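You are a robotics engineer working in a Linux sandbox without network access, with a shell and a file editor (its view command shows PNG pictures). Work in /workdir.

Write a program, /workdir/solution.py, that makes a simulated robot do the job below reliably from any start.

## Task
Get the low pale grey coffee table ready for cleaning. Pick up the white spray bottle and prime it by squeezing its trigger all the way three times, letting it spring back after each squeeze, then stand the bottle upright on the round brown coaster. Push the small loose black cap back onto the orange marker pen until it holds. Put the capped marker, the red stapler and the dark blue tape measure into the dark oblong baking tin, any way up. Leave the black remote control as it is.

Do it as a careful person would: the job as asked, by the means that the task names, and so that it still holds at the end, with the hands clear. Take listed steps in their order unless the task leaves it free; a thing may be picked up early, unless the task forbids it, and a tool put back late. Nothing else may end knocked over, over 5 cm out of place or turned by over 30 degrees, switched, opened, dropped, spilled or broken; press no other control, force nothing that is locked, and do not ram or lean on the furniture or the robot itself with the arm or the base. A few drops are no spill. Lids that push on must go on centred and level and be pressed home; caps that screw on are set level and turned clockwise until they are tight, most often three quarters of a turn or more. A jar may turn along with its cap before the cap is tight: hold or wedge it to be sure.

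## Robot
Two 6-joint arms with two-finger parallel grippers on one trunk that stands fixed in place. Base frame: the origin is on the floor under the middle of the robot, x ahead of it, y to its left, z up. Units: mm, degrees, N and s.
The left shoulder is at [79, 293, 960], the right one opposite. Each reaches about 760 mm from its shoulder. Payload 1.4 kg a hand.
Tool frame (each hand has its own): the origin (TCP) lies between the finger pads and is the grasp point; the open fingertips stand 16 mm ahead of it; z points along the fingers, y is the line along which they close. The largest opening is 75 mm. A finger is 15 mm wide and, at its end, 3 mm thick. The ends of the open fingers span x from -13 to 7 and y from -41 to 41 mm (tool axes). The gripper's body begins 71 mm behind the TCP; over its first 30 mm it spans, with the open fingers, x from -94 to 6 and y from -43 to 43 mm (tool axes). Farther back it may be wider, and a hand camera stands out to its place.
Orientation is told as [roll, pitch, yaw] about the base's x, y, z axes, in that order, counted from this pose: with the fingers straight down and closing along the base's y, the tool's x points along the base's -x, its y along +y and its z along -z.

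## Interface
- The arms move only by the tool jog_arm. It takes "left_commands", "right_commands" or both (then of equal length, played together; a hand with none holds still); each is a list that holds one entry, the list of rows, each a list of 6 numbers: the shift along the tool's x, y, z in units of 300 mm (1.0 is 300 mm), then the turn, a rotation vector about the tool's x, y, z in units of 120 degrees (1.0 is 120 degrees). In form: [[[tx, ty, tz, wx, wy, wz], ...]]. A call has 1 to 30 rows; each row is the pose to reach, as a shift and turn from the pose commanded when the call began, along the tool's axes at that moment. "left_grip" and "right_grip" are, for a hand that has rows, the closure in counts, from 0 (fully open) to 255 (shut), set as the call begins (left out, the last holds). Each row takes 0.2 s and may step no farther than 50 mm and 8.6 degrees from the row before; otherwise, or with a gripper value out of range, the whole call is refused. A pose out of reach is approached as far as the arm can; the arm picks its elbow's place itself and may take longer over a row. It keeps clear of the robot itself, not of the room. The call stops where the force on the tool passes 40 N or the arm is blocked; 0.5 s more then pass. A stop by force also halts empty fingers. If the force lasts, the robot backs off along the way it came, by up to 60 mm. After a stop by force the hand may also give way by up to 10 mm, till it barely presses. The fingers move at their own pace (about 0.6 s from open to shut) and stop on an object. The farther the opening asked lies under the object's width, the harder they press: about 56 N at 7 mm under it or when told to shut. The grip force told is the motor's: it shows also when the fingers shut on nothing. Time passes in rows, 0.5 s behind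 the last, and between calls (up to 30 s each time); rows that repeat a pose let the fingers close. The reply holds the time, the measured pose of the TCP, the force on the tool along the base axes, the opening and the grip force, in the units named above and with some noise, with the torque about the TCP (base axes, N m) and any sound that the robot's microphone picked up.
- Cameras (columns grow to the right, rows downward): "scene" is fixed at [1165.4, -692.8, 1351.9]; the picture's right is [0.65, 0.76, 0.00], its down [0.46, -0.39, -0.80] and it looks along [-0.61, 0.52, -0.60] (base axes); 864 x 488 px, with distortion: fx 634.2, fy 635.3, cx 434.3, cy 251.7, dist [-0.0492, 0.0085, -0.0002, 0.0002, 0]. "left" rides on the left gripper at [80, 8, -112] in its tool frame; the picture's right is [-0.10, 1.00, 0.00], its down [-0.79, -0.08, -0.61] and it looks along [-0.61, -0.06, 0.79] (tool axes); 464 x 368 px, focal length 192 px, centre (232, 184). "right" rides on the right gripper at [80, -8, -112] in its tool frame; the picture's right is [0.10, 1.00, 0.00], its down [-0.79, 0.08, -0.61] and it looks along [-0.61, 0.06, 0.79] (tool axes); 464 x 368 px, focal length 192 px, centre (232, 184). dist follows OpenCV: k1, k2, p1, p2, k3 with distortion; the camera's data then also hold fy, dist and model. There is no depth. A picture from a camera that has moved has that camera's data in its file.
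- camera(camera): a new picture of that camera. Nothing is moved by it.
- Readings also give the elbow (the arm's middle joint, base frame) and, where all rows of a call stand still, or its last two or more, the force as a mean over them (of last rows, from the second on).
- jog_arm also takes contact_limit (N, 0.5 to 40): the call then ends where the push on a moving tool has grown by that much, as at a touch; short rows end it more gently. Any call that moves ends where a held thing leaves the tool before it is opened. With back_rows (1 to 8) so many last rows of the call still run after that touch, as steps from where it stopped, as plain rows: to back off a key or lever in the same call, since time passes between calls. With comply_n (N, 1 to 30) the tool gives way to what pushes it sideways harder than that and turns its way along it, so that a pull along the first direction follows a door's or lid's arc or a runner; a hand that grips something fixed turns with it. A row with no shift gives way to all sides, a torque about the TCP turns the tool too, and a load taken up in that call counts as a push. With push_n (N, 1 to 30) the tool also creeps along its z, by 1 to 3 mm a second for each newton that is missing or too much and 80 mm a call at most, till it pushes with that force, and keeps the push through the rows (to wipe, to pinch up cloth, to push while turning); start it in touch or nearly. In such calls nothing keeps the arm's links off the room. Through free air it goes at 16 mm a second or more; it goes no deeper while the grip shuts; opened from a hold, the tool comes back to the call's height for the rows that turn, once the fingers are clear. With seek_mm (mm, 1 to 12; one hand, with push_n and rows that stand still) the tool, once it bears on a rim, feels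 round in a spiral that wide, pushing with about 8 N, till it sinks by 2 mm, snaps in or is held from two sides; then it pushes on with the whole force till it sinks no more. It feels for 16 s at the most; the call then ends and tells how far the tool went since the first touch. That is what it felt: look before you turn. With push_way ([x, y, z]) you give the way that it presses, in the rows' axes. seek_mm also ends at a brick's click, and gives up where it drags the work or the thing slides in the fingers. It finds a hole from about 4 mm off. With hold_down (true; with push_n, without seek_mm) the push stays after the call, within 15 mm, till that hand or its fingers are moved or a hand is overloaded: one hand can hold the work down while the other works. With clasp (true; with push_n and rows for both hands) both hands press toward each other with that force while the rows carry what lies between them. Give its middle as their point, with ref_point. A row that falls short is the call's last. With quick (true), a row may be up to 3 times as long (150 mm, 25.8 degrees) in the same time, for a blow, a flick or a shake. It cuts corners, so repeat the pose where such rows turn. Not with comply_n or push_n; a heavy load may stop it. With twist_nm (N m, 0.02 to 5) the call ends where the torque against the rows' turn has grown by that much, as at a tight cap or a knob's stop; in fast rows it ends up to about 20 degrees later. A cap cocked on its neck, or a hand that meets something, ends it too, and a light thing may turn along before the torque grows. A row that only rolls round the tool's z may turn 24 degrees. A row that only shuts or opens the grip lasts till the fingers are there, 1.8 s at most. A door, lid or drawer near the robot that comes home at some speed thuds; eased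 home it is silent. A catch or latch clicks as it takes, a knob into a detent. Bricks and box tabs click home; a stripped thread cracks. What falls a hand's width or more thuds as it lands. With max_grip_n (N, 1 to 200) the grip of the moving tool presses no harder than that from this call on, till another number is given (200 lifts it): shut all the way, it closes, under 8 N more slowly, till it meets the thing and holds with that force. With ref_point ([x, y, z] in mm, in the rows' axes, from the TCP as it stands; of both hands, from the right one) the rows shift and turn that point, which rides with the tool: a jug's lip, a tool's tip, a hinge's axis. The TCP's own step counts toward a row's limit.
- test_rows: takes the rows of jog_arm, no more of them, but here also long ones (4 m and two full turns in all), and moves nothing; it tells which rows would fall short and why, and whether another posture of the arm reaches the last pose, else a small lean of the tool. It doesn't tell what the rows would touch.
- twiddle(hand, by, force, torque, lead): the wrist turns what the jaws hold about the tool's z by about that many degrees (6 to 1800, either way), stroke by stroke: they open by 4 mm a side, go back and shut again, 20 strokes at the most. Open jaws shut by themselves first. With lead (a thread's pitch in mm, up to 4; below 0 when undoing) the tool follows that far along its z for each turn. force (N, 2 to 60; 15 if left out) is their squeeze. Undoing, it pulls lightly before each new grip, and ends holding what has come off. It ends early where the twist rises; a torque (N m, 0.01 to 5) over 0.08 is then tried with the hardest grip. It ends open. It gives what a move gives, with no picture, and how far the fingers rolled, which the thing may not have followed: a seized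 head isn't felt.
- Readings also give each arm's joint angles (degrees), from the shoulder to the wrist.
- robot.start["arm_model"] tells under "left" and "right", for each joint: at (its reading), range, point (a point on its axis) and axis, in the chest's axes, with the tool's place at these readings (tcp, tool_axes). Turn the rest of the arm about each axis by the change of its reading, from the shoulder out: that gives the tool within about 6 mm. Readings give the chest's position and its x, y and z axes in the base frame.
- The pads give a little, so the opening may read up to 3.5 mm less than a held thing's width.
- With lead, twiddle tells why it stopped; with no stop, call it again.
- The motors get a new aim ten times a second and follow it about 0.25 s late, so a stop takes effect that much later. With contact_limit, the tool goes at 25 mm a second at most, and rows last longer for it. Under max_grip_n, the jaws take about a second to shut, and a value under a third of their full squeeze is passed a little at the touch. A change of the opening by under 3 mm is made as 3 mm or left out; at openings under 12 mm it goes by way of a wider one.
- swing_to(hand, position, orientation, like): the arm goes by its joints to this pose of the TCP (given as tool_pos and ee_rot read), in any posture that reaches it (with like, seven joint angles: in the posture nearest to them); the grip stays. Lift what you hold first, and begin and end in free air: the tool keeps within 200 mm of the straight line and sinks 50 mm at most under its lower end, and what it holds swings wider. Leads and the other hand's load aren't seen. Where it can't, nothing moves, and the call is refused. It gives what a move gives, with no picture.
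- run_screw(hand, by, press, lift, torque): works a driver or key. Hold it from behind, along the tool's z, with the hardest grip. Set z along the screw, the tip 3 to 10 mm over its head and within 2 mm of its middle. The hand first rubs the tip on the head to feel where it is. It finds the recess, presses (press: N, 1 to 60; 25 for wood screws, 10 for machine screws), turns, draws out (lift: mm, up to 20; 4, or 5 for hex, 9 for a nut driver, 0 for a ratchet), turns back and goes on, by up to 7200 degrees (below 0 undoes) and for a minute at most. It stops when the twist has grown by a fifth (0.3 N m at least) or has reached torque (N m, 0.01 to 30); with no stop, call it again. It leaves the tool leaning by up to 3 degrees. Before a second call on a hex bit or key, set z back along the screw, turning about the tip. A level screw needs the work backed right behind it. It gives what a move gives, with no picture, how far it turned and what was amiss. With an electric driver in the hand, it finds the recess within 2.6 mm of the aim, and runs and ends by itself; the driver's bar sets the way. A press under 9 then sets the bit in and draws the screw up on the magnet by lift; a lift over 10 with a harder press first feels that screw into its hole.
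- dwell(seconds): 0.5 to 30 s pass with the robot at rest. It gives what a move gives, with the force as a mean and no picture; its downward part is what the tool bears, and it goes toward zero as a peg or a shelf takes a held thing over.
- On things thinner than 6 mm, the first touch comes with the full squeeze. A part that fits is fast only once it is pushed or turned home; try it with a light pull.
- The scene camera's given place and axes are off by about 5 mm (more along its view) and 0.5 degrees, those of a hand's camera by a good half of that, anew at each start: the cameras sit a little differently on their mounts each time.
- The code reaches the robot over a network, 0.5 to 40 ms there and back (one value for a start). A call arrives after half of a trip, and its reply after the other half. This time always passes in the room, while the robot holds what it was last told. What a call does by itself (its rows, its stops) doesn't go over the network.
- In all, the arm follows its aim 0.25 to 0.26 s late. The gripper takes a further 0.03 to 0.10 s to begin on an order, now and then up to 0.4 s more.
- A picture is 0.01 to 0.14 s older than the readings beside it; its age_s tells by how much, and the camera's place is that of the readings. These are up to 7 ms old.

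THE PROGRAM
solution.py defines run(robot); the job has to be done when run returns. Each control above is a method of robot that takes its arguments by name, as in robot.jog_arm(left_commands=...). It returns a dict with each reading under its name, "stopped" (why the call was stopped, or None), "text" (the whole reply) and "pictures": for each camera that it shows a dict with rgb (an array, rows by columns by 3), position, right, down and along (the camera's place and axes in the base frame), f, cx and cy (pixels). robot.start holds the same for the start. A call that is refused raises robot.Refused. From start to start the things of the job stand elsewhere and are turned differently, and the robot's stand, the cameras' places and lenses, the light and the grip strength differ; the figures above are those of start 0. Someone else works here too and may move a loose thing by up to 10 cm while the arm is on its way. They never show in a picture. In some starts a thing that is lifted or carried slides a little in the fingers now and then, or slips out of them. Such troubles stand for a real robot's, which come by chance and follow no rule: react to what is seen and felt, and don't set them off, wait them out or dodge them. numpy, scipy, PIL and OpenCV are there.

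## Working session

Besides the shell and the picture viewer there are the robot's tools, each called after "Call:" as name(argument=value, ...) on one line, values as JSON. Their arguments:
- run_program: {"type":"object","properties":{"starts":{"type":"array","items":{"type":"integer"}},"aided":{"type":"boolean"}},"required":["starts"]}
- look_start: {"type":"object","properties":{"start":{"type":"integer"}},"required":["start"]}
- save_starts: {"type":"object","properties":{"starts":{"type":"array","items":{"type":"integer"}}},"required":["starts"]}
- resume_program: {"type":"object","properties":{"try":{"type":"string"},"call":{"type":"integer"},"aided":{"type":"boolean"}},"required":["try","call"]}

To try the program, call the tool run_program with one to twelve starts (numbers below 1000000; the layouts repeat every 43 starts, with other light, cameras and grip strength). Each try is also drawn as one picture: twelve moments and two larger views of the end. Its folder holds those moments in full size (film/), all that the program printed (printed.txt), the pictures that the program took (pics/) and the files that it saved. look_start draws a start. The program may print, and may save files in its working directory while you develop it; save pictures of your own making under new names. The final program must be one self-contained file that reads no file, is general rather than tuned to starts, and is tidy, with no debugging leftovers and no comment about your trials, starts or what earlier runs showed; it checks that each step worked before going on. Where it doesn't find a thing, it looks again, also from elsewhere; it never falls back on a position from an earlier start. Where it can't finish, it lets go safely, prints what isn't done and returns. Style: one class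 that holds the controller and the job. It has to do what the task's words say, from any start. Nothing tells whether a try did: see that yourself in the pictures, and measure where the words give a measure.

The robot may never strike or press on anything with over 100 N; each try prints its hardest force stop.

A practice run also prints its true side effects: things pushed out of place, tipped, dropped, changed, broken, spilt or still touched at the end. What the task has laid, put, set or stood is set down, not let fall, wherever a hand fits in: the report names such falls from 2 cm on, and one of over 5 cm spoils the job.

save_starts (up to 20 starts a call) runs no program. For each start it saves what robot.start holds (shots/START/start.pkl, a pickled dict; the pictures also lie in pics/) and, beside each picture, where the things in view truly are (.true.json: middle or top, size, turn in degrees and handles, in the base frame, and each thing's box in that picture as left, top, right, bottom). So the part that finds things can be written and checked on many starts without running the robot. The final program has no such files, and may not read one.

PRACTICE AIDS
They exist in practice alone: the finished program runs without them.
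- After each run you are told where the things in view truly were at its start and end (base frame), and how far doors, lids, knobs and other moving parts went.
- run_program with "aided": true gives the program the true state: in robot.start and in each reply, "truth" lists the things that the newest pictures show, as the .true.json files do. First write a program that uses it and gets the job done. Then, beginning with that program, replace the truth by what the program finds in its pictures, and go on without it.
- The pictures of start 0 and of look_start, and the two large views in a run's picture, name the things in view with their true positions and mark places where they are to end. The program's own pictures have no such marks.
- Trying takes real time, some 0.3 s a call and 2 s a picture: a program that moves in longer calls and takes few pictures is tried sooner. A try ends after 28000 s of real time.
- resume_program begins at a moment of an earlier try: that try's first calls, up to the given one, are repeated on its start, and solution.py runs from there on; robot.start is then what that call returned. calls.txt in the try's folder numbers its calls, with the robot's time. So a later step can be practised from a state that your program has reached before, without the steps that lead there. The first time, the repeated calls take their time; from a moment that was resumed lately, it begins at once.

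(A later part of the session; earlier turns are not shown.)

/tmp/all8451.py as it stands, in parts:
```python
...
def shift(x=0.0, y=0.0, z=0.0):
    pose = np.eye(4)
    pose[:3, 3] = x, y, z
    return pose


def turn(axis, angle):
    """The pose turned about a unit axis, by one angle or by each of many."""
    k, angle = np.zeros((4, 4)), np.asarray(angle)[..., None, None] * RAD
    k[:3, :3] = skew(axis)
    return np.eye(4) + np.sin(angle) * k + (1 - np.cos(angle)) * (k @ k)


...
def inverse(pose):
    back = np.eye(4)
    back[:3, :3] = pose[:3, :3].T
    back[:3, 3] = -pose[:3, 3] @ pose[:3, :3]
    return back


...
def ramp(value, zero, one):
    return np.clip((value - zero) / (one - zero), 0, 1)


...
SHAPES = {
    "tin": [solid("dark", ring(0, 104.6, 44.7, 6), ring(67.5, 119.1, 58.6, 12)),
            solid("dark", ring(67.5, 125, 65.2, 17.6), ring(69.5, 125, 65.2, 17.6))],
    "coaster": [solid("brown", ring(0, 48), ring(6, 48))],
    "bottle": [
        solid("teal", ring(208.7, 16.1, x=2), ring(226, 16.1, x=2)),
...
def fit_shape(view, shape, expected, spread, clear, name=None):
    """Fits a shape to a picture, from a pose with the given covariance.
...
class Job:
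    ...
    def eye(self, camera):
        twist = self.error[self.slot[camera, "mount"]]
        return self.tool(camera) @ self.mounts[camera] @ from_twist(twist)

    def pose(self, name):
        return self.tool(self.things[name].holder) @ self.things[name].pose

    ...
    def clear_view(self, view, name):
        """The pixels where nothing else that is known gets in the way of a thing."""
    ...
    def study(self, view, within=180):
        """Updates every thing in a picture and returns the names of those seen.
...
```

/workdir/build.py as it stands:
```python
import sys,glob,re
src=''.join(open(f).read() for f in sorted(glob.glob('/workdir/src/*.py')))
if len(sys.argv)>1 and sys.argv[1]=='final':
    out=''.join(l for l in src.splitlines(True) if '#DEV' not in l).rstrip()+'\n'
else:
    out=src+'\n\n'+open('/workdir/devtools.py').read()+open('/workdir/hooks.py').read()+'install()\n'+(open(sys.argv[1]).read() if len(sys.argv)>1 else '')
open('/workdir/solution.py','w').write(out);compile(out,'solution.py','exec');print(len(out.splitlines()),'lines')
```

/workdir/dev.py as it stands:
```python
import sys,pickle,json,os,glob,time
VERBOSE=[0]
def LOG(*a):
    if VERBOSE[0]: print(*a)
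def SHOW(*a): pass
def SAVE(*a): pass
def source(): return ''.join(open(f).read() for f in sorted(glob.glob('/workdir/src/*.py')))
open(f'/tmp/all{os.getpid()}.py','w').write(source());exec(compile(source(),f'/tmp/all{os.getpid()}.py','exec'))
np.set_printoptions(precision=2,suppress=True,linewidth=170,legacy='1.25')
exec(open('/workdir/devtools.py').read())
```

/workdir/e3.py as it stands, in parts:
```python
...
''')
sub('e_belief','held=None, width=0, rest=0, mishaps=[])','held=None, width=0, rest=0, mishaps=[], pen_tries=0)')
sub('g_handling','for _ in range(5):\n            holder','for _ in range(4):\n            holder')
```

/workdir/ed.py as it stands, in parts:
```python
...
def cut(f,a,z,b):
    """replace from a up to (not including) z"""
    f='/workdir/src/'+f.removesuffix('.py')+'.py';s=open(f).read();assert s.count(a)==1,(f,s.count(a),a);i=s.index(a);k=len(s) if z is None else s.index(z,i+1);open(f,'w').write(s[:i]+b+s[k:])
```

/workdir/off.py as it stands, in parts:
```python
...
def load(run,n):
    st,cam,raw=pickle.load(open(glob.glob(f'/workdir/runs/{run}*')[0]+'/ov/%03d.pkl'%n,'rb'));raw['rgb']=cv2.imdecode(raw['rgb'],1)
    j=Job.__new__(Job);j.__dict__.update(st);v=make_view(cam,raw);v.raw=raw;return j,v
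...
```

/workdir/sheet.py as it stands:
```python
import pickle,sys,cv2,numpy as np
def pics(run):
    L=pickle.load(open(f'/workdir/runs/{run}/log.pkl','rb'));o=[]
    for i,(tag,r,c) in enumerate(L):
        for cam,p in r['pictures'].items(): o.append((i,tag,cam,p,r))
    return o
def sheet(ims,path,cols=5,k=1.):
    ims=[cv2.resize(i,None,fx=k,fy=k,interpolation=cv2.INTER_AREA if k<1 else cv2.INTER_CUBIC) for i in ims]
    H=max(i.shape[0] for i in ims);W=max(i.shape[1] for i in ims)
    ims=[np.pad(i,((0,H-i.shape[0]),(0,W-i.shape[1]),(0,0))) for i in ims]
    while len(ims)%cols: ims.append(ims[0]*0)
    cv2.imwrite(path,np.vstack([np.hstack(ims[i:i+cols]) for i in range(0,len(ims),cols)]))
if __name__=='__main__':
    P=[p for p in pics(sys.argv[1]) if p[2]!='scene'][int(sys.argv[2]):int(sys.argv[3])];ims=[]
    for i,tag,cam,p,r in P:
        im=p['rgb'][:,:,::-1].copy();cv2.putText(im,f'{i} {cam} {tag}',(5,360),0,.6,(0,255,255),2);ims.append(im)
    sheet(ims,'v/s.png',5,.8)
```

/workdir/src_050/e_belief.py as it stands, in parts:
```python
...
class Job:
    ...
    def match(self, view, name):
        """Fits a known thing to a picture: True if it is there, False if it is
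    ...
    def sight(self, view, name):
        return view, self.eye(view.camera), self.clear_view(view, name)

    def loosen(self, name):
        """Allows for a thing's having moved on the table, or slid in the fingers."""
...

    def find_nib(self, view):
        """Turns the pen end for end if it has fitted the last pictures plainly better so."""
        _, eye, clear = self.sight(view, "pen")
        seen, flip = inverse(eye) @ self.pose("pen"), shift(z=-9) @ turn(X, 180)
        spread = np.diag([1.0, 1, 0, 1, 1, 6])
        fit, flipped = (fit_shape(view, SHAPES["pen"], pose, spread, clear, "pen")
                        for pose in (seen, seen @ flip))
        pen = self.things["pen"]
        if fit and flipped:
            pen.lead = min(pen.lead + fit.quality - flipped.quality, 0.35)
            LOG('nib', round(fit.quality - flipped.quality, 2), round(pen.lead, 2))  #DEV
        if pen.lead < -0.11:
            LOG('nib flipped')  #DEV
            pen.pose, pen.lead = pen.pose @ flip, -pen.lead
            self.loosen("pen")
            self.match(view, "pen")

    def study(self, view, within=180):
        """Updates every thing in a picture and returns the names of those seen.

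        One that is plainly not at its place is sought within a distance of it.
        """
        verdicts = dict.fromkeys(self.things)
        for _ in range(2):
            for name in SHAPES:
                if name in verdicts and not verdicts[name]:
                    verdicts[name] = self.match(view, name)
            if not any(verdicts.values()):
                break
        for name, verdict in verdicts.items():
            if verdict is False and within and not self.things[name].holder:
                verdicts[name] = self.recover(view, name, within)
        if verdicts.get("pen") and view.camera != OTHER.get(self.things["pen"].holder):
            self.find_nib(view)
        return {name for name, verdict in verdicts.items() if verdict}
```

View /workdir/v/o.jpg

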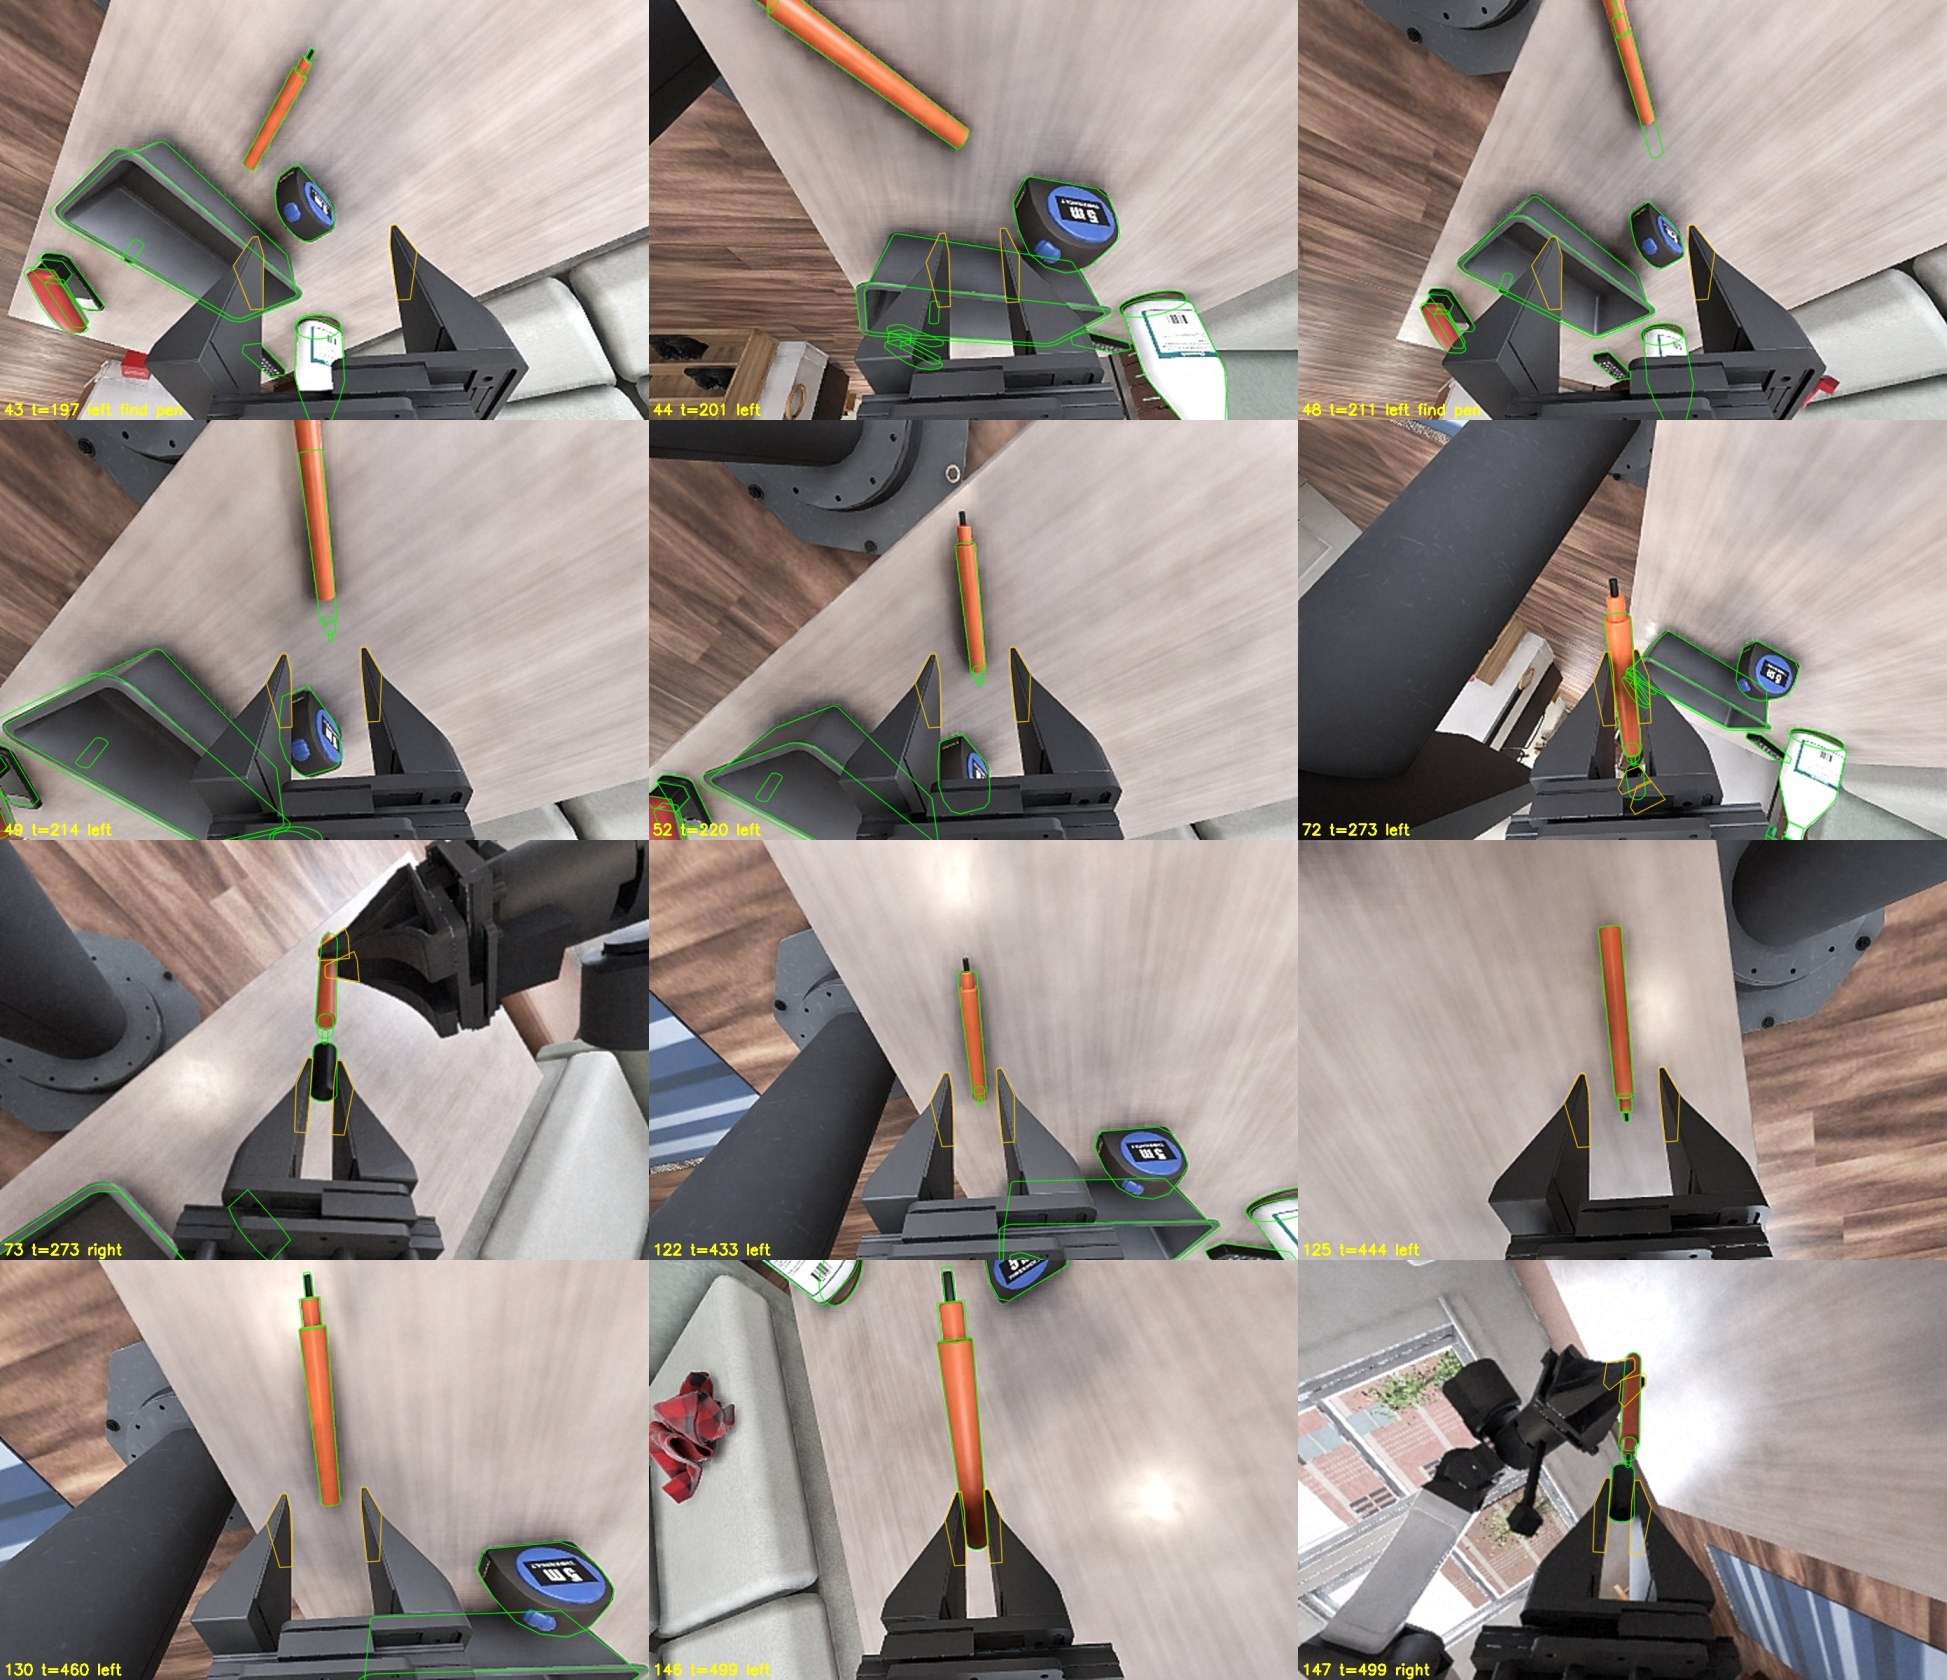

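```bash
cd /workdir; grep -n '"pen"\|PEN_TIP\|"marker"' src/c_shapes.py; sed -n '/^def fit_shape/,/^def search/p' src/d_vision.py; cat t_nib.py
```

```text
95:    "pen": [solid("orange", ring(-61.9, 6.8), ring(41.6, 6.8)),
106:SHAPES["marker"] = [SHAPES["pen"][0], *placed(shift(z=MOUTH + 15.5), SHAPES["cap"])]
107:PEN_TIP = [solid("orange", ring(5, 6.8), ring(41.6, 6.8)), *SHAPES["pen"][1:],
119:ROUGHNESS = {"tin": 1.2, "tape": 1.0, "stapler": 0.8, "remote": 0.7, "pen": 0.25, "cap": 0.25,
120:             "marker": 0.25}
126:RESTS["pen"] = RESTS["marker"] = [shift(z=TABLE + 6.8) @ turn(Y, 90)]
144:    if name in ("pen", "cap", "marker") and abs(pose[2, 2]) < 0.7:
def fit_shape(view, shape, expected, spread, clear, name=None):
    """Fits a shape to a picture, from a pose with the given covariance.

    The picture's own evidence on the twist is returned as an information
    matrix (weight) and vector (pull). None if too little of the thing shows,
    or if it is too small for how roughly its place is known.
    """
    rim = outline(view, shape, expected)
    if len(rim.points) < 12:
        return None
    rates = pixel_rates(view, rim, expected)
    radius = 2 + 2.5 * np.sqrt((rates @ spread * rates).sum(axis=1).max())
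    if radius > 14 * rim.depths.max():
        return None
    moved = rim.normals @ best_shift(view, rim, clear, radius, hopeful=True)[0]
    twist = spread @ np.linalg.solve(np.eye(6) + rates.T @ rates @ spread / 50,
                                     rates.T @ moved / 50)
    shape, roughness = EDGES.get(name, shape), ROUGHNESS.get(name, 0.4)
    slop = np.diag(np.r_[[0.3] * 3, [roughness] * 3] ** 2)
    for reach in np.maximum(rim.depths.max() * np.array([1.6, 1.2, 0.8, 0.5, 0]), 2).round():
        seen = expected @ from_twist(twist)
        rim = outline(view, shape, seen)
        usable = look_up(view, clear[None], 0, rim.pixels)
        if usable.sum() < 8:
            return None
        shown = usable.mean() * min(rim.share / 0.38, 1) ** 2
        rim = Outline(*(field[usable] for field in rim[:-1]), rim.share)
        offsets, plain = find_edges(view, rim, reach)
        rates = np.c_[pixel_rates(view, rim, seen), np.ones(len(plain))]
        wanted, misses = offsets + rates[:, :6] @ twist, offsets
        scale = 0.5 + roughness * view.focal[0] / seen[2, 3]
        for scale in np.maximum(scale, np.multiply(reach, (0.7, 0.5, 0.35))):
            weights = plain / (1 + (misses / scale) ** 2) ** 2 / scale**2
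            both = rates.T * weights @ np.c_[rates, wanted]
            # The seventh unknown is how much blur widens the whole outline.
            both = both[:6] - np.outer(both[:6, 6], both[6]) / (both[6, 6] + 1 / 0.25**2)
            both = np.linalg.solve(np.eye(6) + both[:, :6] @ slop, both)
            weight, pull = both[:, :6], both[:, 7]
            loose = np.linalg.solve(np.eye(6) + weight @ spread, pull)
            twist = spread @ loose
            misses = wanted - rates[:, :6] @ (twist + slop @ loose)
    quality = np.mean(plain * (abs(misses) < 1.3 * scale))
    return Fit(twist, weight, pull, quality, shown, loose @ twist)


def is_sound(fit, least_shown=0.3):
    """Whether a fit can be trusted; the less of a thing shows, the better it has to be."""
    return bool(fit and fit.shown >= least_shown and fit.quality > 0.8 - 0.25 * fit.shown
                and fit.surprise < 20)


def clear_of(view, covers):
    """The pixels outside the parts (in the camera's axes), each widened by its margin."""
    hidden = np.ones(view.size[::-1], np.uint8)
    hidden[3:-3, 3:-3] = 0
    for part, margin in covers:
        front, behind = part.points[part.points[:, 2] > 15], part.points[part.points[:, 2] <= 15]
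        if len(front):
            share = (front[:, None, 2:] - 15) / (front[:, None, 2:] - behind[:, 2:])
            cuts = (front[:, None] + share * (behind - front[:, None])).reshape(-1, 3)
            hull = cv2.convexHull(np.rint(project(view, np.vstack([front, cuts]))).astype(np.int32))
            width = 2 * (1.5 + margin * view.focal[0] / max(part.centre[2], 100))
            cv2.fillConvexPoly(hidden, hull, 1)
            cv2.polylines(hidden, [hull], True, 1, int(width))
    return hidden == 0


def blobs(view, eye, part, clear, near, within):
    """The likeliest places (x, y) of a part: blobs of its colour and size, at its height."""
    cell = 4
    grid = np.stack(np.meshgrid(np.arange(100, 840, cell), np.arange(-720, 720, cell),
                                [part.centre[2]]), axis=-1)[:, :, 0]
    seen = carry(inverse(eye), grid)
    pixels = np.clip(project(view, seen), -10, 2000)
    usable = sample(clear.astype(np.float32), pixels) * (seen[..., 2] > 40).astype(np.float32)
    colour = sample(view.maps[COLOURS.index(part.colour)], pixels)
    pale = sample(view.pale, pixels)
    colour = np.tanh(1.3 * (colour - np.sum(colour * pale * usable) / (np.sum(pale * usable) + 1)))
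    size = 0.25 * np.sqrt(np.ptp(part.points[:, :2], axis=0).prod()) / cell
    inner = (cv2.GaussianBlur(colour * usable, (0, 0), size)
             / np.maximum(cv2.GaussianBlur(usable, (0, 0), size), 1e-4))
    inner[(usable < 0.5) | (np.linalg.norm(grid[..., :2] - near, axis=2) > within)] = -np.inf
    peaks = np.argwhere((inner == maximum_filter(inner, int(3 * size) + 5)) & (inner > -np.inf))
    round_it = np.rint(peaks[:, None] + ring(0, 1.15 * part.radius / cell + 1)[:, :2]).astype(int)
    round_it = tuple(np.moveaxis(np.clip(round_it, 0, np.array(inner.shape) - 1), -1, 0))
    share = usable[round_it] / (usable[round_it].sum(axis=1, keepdims=True) + 4)
    contrast = np.clip(inner[tuple(peaks.T)][:, None] - colour[round_it], -0.5, 1)
    scores = (contrast * share).sum(axis=1)
    if part.centre[2] < TABLE + 100:
        scores *= ramp((pale[round_it] * share).sum(axis=1), 0.15, 0.6)
    return [grid[(*peaks[i],)][:2] for i in np.argsort(-scores) if scores[i] > 0.04]


def on_table(name, pose, slide, spin):
    """The covariance of a thing that may slide on the table, and spin about its main part."""
    hub = carry(pose, main_part(name).centre)
    rates = lever(shift(*hub[:2], TABLE), pose)
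    return rates * np.array([0.2, 0.2, spin, slide, slide, 0.3]) ** 2 @ rates.T


def in_hand(pose):
    """The covariance of a thing that may slide and pivot between the fingers."""
    rates = lever(np.eye(4), pose)
    return rates * np.array([1, 5, 1.5, 3, 0.4, 3]) ** 2 @ rates.T


def likeness(view, name, expected, fit, clear):
    """How much (0 to 1) a fitted outline looks like a thing."""
    seen = expected @ from_twist(fit.twist)
    rim = outline(view, SHAPES[name], seen)
    if not len(rim.points):
        return 0
    return 0.5 * fit.quality + 0.65 * best_shift(view, rim, clear, 0.3)[1]


def support(name, pose, spread, sights):
    """How much some sights (a view, its camera's pose, its clear pixels) speak for a pose."""
    total = 0
    for view, eye, clear in sights:
        fit = fit_shape(view, SHAPES[name], inverse(eye) @ pose, spread, clear, name)
        if fit and fit.shown > 0.4:
            total += fit.shown * (likeness(view, name, inverse(eye) @ pose, fit, clear) - 0.6)
    return total


def shows_blue(view, rim):
    middle = rim.pixels.mean(axis=0)
    inside = middle + np.multiply.outer(np.arange(0, 1, 0.1), rim.pixels - middle)
    return (look_up(view, view.maps, COLOURS.index("blue"), inside) > 0.4).mean() > 0.015


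def guesses(view, eye, clear, name, rest, near, within):
    """Rough poses for a thing that rests in a given way, the likeliest first."""
    back, main, found = inverse(eye), placed(rest, [main_part(name)])[0], []
    stands = abs(rest[2, 2]) > 0.9
    stands_round = stands and name in ("cap", "coaster")
    if name == "tape" and not stands:
        main = placed(shift(z=15), [main])[0]._replace(colour="blue")
    for place in blobs(view, eye, main, clear, near, within)[:16 if stands_round else 3]:
        for yaw in range(0, 1 if stands_round else 360, 15):
            pose = shift(*place) @ turn(Z, yaw) @ shift(*-main.centre[:2]) @ rest
            rim = outline(view, SHAPES[name], back @ pose, 40)
            if len(rim.points) >= 12:
                rates = pixel_rates(view, rim, back @ pose)
                radius = 2 + 0.3 * np.ptp(rim.pixels, axis=0).max() / (1 + (name == "bottle"))
                moved, contrast = best_shift(view, rim, clear, radius, 5)
                spread = on_table(name, pose, 100, 0.1)
                twist = spread @ np.linalg.solve(np.eye(6) + rates.T @ rates @ spread,
                                                 rates.T @ rim.normals @ moved)
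                found.append((contrast, pose @ from_twist(twist)))
    return [pose for _, pose in sorted(found, key=lambda entry: -entry[0])]


def search(view, eye, clear, name, rests, near, within):
from off import *
rows=[]
for run in sys.argv[1:]:
  d=glob.glob(f'runs/{run}*')[0]
  for l in open(d+'/log.txt'):
    if ' PIC ' not in l: continue
    n=int(l.split()[2])
    try: j,v=load(run,n)
    except Exception as e: continue
    if 'pen' not in j.things: continue
    try:
        if not j.match(v,'pen'): continue
    except Exception as e: print(run,n,e);continue
    pose=j.pose('pen');back=inverse(j.eye(v.camera));clear=j.clear_view(v,'pen');R=[]
    for p in (pose,pose@shift(z=-9)@turn(X,180)):
        sp=np.diag([1,1,0.1,1,1,2.5])**2
        f=fit_shape(v,SHAPES['pen'],back@p,sp,clear,'pen')
        R.append((f.quality,nib_contrast(v,back@p@from_twist(f.twist),clear)) if f else (np.nan,0))
    rows.append((run,n,v.camera,bool(j.things['pen'].holder),np.linalg.norm((back@pose)[:3,3]),R[0][0],R[1][0],R[0][1],R[1][1]))
    print('%s %3d %5s held %d dist %4.0f  q %.2f vs %.2f  d %+.2f  nib %+.2f vs %+.2f'%(*rows[-1][:7],R[0][0]-R[1][0],*rows[-1][7:]))
pickle.dump(rows,open('/tmp/nib.pkl','wb'))
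```

```bash
cd /workdir; cat > t_nib2.py <<'E'
from off import *
import time
FL=shift(z=-9)@turn(X,180)
def q(v,pose,clear):
    f=fit_shape(v,SHAPES['pen'],pose,np.diag([1.0,1,0,1,1,6]),clear,'pen');return f.quality if f else np.nan
rows=[]
for d in sorted(glob.glob('runs/055_*'))[int(sys.argv[1])::2]:
  run=d.split('/')[-1];L=open(d+'/log.txt').read().split('\n');nib=False;k=0
  for l in L:
    if ' nib ' in l: nib=True
    if ' PIC ' not in l: continue
    n=int(l.split()[2]);was,nib=nib,False
    if not was or float(l.split()[0])<45: continue
    k+=1
    if k>26: break
    try: j,v=load(run,n)
    except Exception as e: continue
    if 'pen' not in j.things: continue
    if 'pen' not in j.study(v): continue
    seen=inverse(j.eye(v.camera))@j.pose('pen');clear=j.clear_view(v,'pen');t=time.time()
    A=[q(v,seen@shift(z=s),clear) for s in (-11,0,11)];B=[q(v,seen@FL@shift(z=s),clear) for s in (-11,0,11)]
    rows.append((run,n,v.camera,bool(j.things['pen'].holder),A,B,time.time()-t))
pickle.dump(rows,open(f'/tmp/nib{sys.argv[1]}.pkl','wb'))
E
timeout 560 python t_nib2.py 0 >/dev/null & timeout 560 python t_nib2.py 1 >/dev/null; wait; python - <<'E'
import pickle,numpy as np
R=pickle.load(open('/tmp/nib0.pkl','rb'))+pickle.load(open('/tmp/nib1.pkl','rb'))
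print(len(R),np.mean([r[-1] for r in R]))
for cam in ('scene','hand'):
  for held in (0,1):
    S=[r for r in R if (r[2]=='scene')==(cam=='scene') and r[3]==held and not('880' in r[0] and r[1]>=48)]
    A=np.array([r[4] for r in S]);B=np.array([r[5] for r in S])
    old=A[:,1]-B[:,1];new=np.nanmax(A,1)-np.nanmax(B,1)
    print(cam,held,len(S),'old',np.nanpercentile(old,[0,5,25,50,75]).round(2),'new',np.nanpercentile(new,[0,5,25,50,75]).round(2), 'bestB',np.bincount(np.nanargmax(np.nan_to_num(B),1)))
for r in R:
    if '880' in r[0] or np.nanmax(r[4])-np.nanmax(r[5])<-0.02: print(r[:4],np.round(r[4],2),np.round(r[5],2))
E
```

```text
272 0.04819774627685547
scene 0 135 old [-0.    0.04  0.09  0.12  0.15] new [-0.02  0.02  0.07  0.09  0.13] bestB [ 8 42 85]
scene 1 42 old [0.06 0.07 0.11 0.14 0.21] new [-0.    0.05  0.09  0.1   0.14] bestB [ 0 19 23]
hand 0 47 old [0.   0.06 0.1  0.14 0.16] new [0.   0.04 0.08 0.12 0.14] bestB [ 0 16 31]
hand 1 43 old [0.02 0.03 0.19 0.28 0.34] new [0.   0.03 0.18 0.26 0.28] bestB [ 9 16 18]
('055_start880', 11, 'scene', False) [0.82 1.   0.76] [0.65 0.84 0.85]
('055_start880', 13, 'scene', False) [0.82 1.   0.79] [0.68 0.86 0.86]
('055_start880', 15, 'scene', False) [0.82 1.   0.8 ] [0.65 0.86 0.87]
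('055_start880', 18, 'scene', False) [0.82 0.99 0.79] [0.65 0.87 0.86]
('055_start880', 22, 'scene', False) [0.8  0.99 0.8 ] [0.65 0.82 0.85]
('055_start880', 24, 'scene', False) [0.82 1.   0.79] [0.65 0.85 0.86]
('055_start880', 27, 'scene', False) [0.81 1.   0.79] [0.67 0.85 0.87]
('055_start880', 28, 'right', False) [0.77 1.   0.78] [0.66 0.82 0.86]
('055_start880', 29, 'scene', False) [0.81 0.99 0.78] [0.67 0.85 0.85]
('055_start880', 30, 'right', False) [0.8  1.   0.78] [0.68 0.85 0.85]
('055_start880', 31, 'scene', False) [0.71 0.98 0.75] [0.69 0.89 0.83]
('055_start880', 32, 'right', True) [0.59 1.   0.68] [0.49 0.74 0.67]
('055_start880', 33, 'scene', True) [0.65 0.99 0.82] [0.52 0.82 0.81]
('055_start880', 35, 'right', False) [0.72 0.81 0.71] [0.59 0.69 0.75]
('055_start880', 36, 'left', False) [0.78 0.98 0.76] [0.76 0.82 0.9 ]
('055_start880', 37, 'scene', False) [0.83 0.86 0.82] [0.73 0.82 0.85]
('055_start880', 38, 'left', False) [0.76 1.   0.79] [0.81 0.83 0.9 ]
('055_start880', 39, 'scene', False) [0.87 0.91 0.83] [0.64 0.8  0.89]
('055_start880', 40, 'left', True) [0.7  0.91 0.9 ] [0.87 0.88 0.9 ]
('055_start880', 43, 'left', False) [0.78 1.   0.8 ] [0.68 0.88 0.88]
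('055_start880', 44, 'left', False) [0.81 1.   0.93] [0.87 0.93 0.92]
('055_start880', 48, 'left', False) [0.49 0.56 0.68] [0.79 0.67 0.61]
('055_start880', 49, 'left', False) [0.81 0.69 0.61] [0.51 0.56 0.68]
('055_start880', 50, 'left', False) [0.83 0.69 0.6 ] [0.51 0.56 0.68]
('055_start880', 51, 'scene', False) [0.76 0.68 0.62] [0.56 0.58 0.66]
('055_start880', 52, 'left', False) [0.84 0.88 0.79] [0.67 0.79 0.99]
```

```bash
cd /workdir; python - <<'E'
from ed import *
cut('e_belief','    def find_nib(self, view):','    def study(self','''    def find_nib(self, view):
        """Turns the pen end for end if it has fitted the last pictures plainly better so."""
        def quality(change):
            fit = fit_shape(view, SHAPES["pen"], seen @ change, np.diag([1.0, 1, 0, 1, 1, 6]),
                            clear, "pen")
            return fit.quality if fit else 0

        _, eye, clear = self.sight(view, "pen")
        pen, seen = self.things["pen"], inverse(eye) @ self.pose("pen")
        slides = np.array([shift(z=way) for way in (-11, 0, 11)])
        flips = slides @ shift(z=-9) @ turn(X, 180)
        kept, flipped = ([quality(change) for change in changes] for changes in (slides, flips))
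        if min(max(kept), max(flipped)) > 0:
            trust = ramp(max(kept + flipped), 0.7, 0.9)
            pen.lead = min(pen.lead + trust * (max(kept) - max(flipped)), 0.25)
            LOG('nib', round(max(kept), 2), round(max(flipped), 2), round(pen.lead, 2))  #DEV
        if pen.lead < -0.08:
            LOG('nib flipped')  #DEV
            pen.pose, pen.lead = pen.pose @ flips[np.argmax(flipped)], -pen.lead
            self.loosen("pen")
            self.match(view, "pen")

''')
E
sed -n '/def find_nib/,/def study/p' src/e_belief.py; python build.py; cat > t_nib3.py <<'E'
from off import *
import dev
for run,ids in (('055_start880',[48,49,50,51,52,53,54,55,57,59,66,69,72,122,123,124,125]),):
  for n in ids:
    j,v=load(run,n);j.things['pen'].lead=0;a=j.pose('pen')[:3,2].copy()
    s='pen' in j.study(v);print(n,v.camera,s,round(j.things['pen'].lead,2),'FLIP' if a@j.pose('pen')[:3,2]<0 else '')
E
timeout 300 python t_nib3.py; grep -l "nib flipped" runs/0[45]*/log.txt | wc -l; grep -c "" /dev/null; for f in $(grep -l "nib flipped" runs/05*/log.txt runs/04[4-9]*/log.txt); do echo $f $(grep "nib flipped" $f | awk '{print $1}'); done
```

```text
    def find_nib(self, view):
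        """Turns the pen end for end if it has fitted the last pictures plainly better so."""
        def quality(change):
            fit = fit_shape(view, SHAPES["pen"], seen @ change, np.diag([1.0, 1, 0, 1, 1, 6]),
                            clear, "pen")
            return fit.quality if fit else 0

        _, eye, clear = self.sight(view, "pen")
        pen, seen = self.things["pen"], inverse(eye) @ self.pose("pen")
        slides = np.array([shift(z=way) for way in (-11, 0, 11)])
        flips = slides @ shift(z=-9) @ turn(X, 180)
        kept, flipped = ([quality(change) for change in changes] for changes in (slides, flips))
        if min(max(kept), max(flipped)) > 0:
            trust = ramp(max(kept + flipped), 0.7, 0.9)
            pen.lead = min(pen.lead + trust * (max(kept) - max(flipped)), 0.25)
            LOG('nib', round(max(kept), 2), round(max(flipped), 2), round(pen.lead, 2))  #DEV
        if pen.lead < -0.08:
            LOG('nib flipped')  #DEV
            pen.pose, pen.lead = pen.pose @ flips[np.argmax(flipped)], -pen.lead
            self.loosen("pen")
            self.match(view, "pen")

    def study(self, view, within=180):
2626 lines
48 left True -0.05 
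49 left True -0.06 
50 left True 0.1 
51 scene True 0.03 
52 left True 0.11 FLIP
53 left True 0.12 FLIP
54 scene True -0.05 
55 left True -0.08 
57 scene True 0.07 
59 scene True 0.13 
66 left True 0.19 FLIP
69 left True 0.19 FLIP
72 left True 0.14 FLIP
122 left True 0.11 FLIP
123 left True 0.14 FLIP
124 scene True -0.04 
125 left True 0.16 FLIP
7
0
runs/050_start74/log.txt 11.8
runs/050_start77/log.txt 15.1
runs/050_start81/log.txt 187.6 250.5
runs/055_start874/log.txt 19.1
runs/055_start877/log.txt 26.6 30.9
runs/055_start880/log.txt 213.8 444.5
runs/049_start161/log.txt 19.4 19.4 19.4
```

```bash
cd /workdir; grep "nib\|PIC\|TROUBLE\| tip \|line up" runs/050_start81/log.txt | awk '$1>160 && $1<256' | cut -c1-70 | tr '\n' ';'; cat > t_nib3.py <<'E'
from off import *
run=sys.argv[1];lead=None
for n in range(int(sys.argv[2]),int(sys.argv[3])):
    j,v=load(run,n)
    if 'pen' not in j.things: continue
    j.things['pen'].lead=0;a=j.pose('pen')[:3,2].copy()
    s='pen' in j.study(v);print(n,v.camera,s,round(j.things['pen'].lead,2),'FLIP' if a@j.pose('pen')[:3,2]<0 else '')
E
timeout 300 python t_nib3.py 050_start81 30 62 | tr '\n' ';'
```

```text
 161.8 PIC 29 right; 178.3 nib -0.11 0.08; 178.3 PIC 30 scene; 178.3 PIC 31 left; 184.6 PIC 32 scene; 184.6 PIC 33 right; 184.6 PIC 34 scene; 184.6 nib -0.12 -0.03; 184.6 PIC 35 left; 184.6 tip (0.54, 1.0, 0.0, array([ 0.4, -0.3,  0. ,  0.1, -0. , -0. ]; 184.6 PIC 36 right; 184.6 line up True 10.9 61.6; 187.6 PIC 37 scene; 187.6 nib -0.14 -0.17; 187.6 nib flipped; 187.6 PIC 38 left; 187.6 tip (1.0, 0.21, 0.5, array([ 0.1, -0.3,  0. ,  2.8,  0.7, -0. ]; 187.6 PIC 39 right; 187.6 line up False 2.6 -132.7; 187.6 TROUBLE a pose is out of reach [('cap_pen', 2379), ('line_up', ; 205.9 PIC 40 scene; 227.6 nib -0.15 0.03; 227.6 nib 0.04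 0.06; 227.6 PIC 41 scene; 227.6 PIC 42 left; 241.2 nib -0.16 -0.09; 241.2 PIC 43 left; 250.5 nib -0.16 -0.26; 250.5 nib flipped; 250.5 PIC 44 left; 253.8 nib 0.2 0.35; 253.8 PIC 45 left; 253.8 TROUBLE the pen has been moved [('cap_pen', 2375), ('fetch_pen_; 253.8 nib 0.09 0.35; 253.8 PIC 46 scene;30 scene False 0 ;31 left True -0.01 ;32 scene False 0 ;33 right False 0 ;34 scene False 0 ;35 left True -0.01 ;36 right True 0 ;37 scene False 0 ;38 left True -0.02 ;39 right False 0 ;40 scene False 0 ;41 scene True 0.0 ;42 left True -0.01 ;43 left True 0.12 FLIP;44 left True -0.02 ;45 left True 0.02 ;46 scene True 0.09 ;47 left True 0.08 ;48 left True 0.05 ;49 left True 0.01 ;50 scene False 0 ;51 left True -0.04 ;52 scene False 0 ;53 right False 0 ;54 scene False 0 ;55 left True 0.01 ;56 right False 0 ;57 scene False 0 ;58 left True -0.01 ;59 right False 0 ;60 scene False 0 ;61 left True -0.01 ;
```

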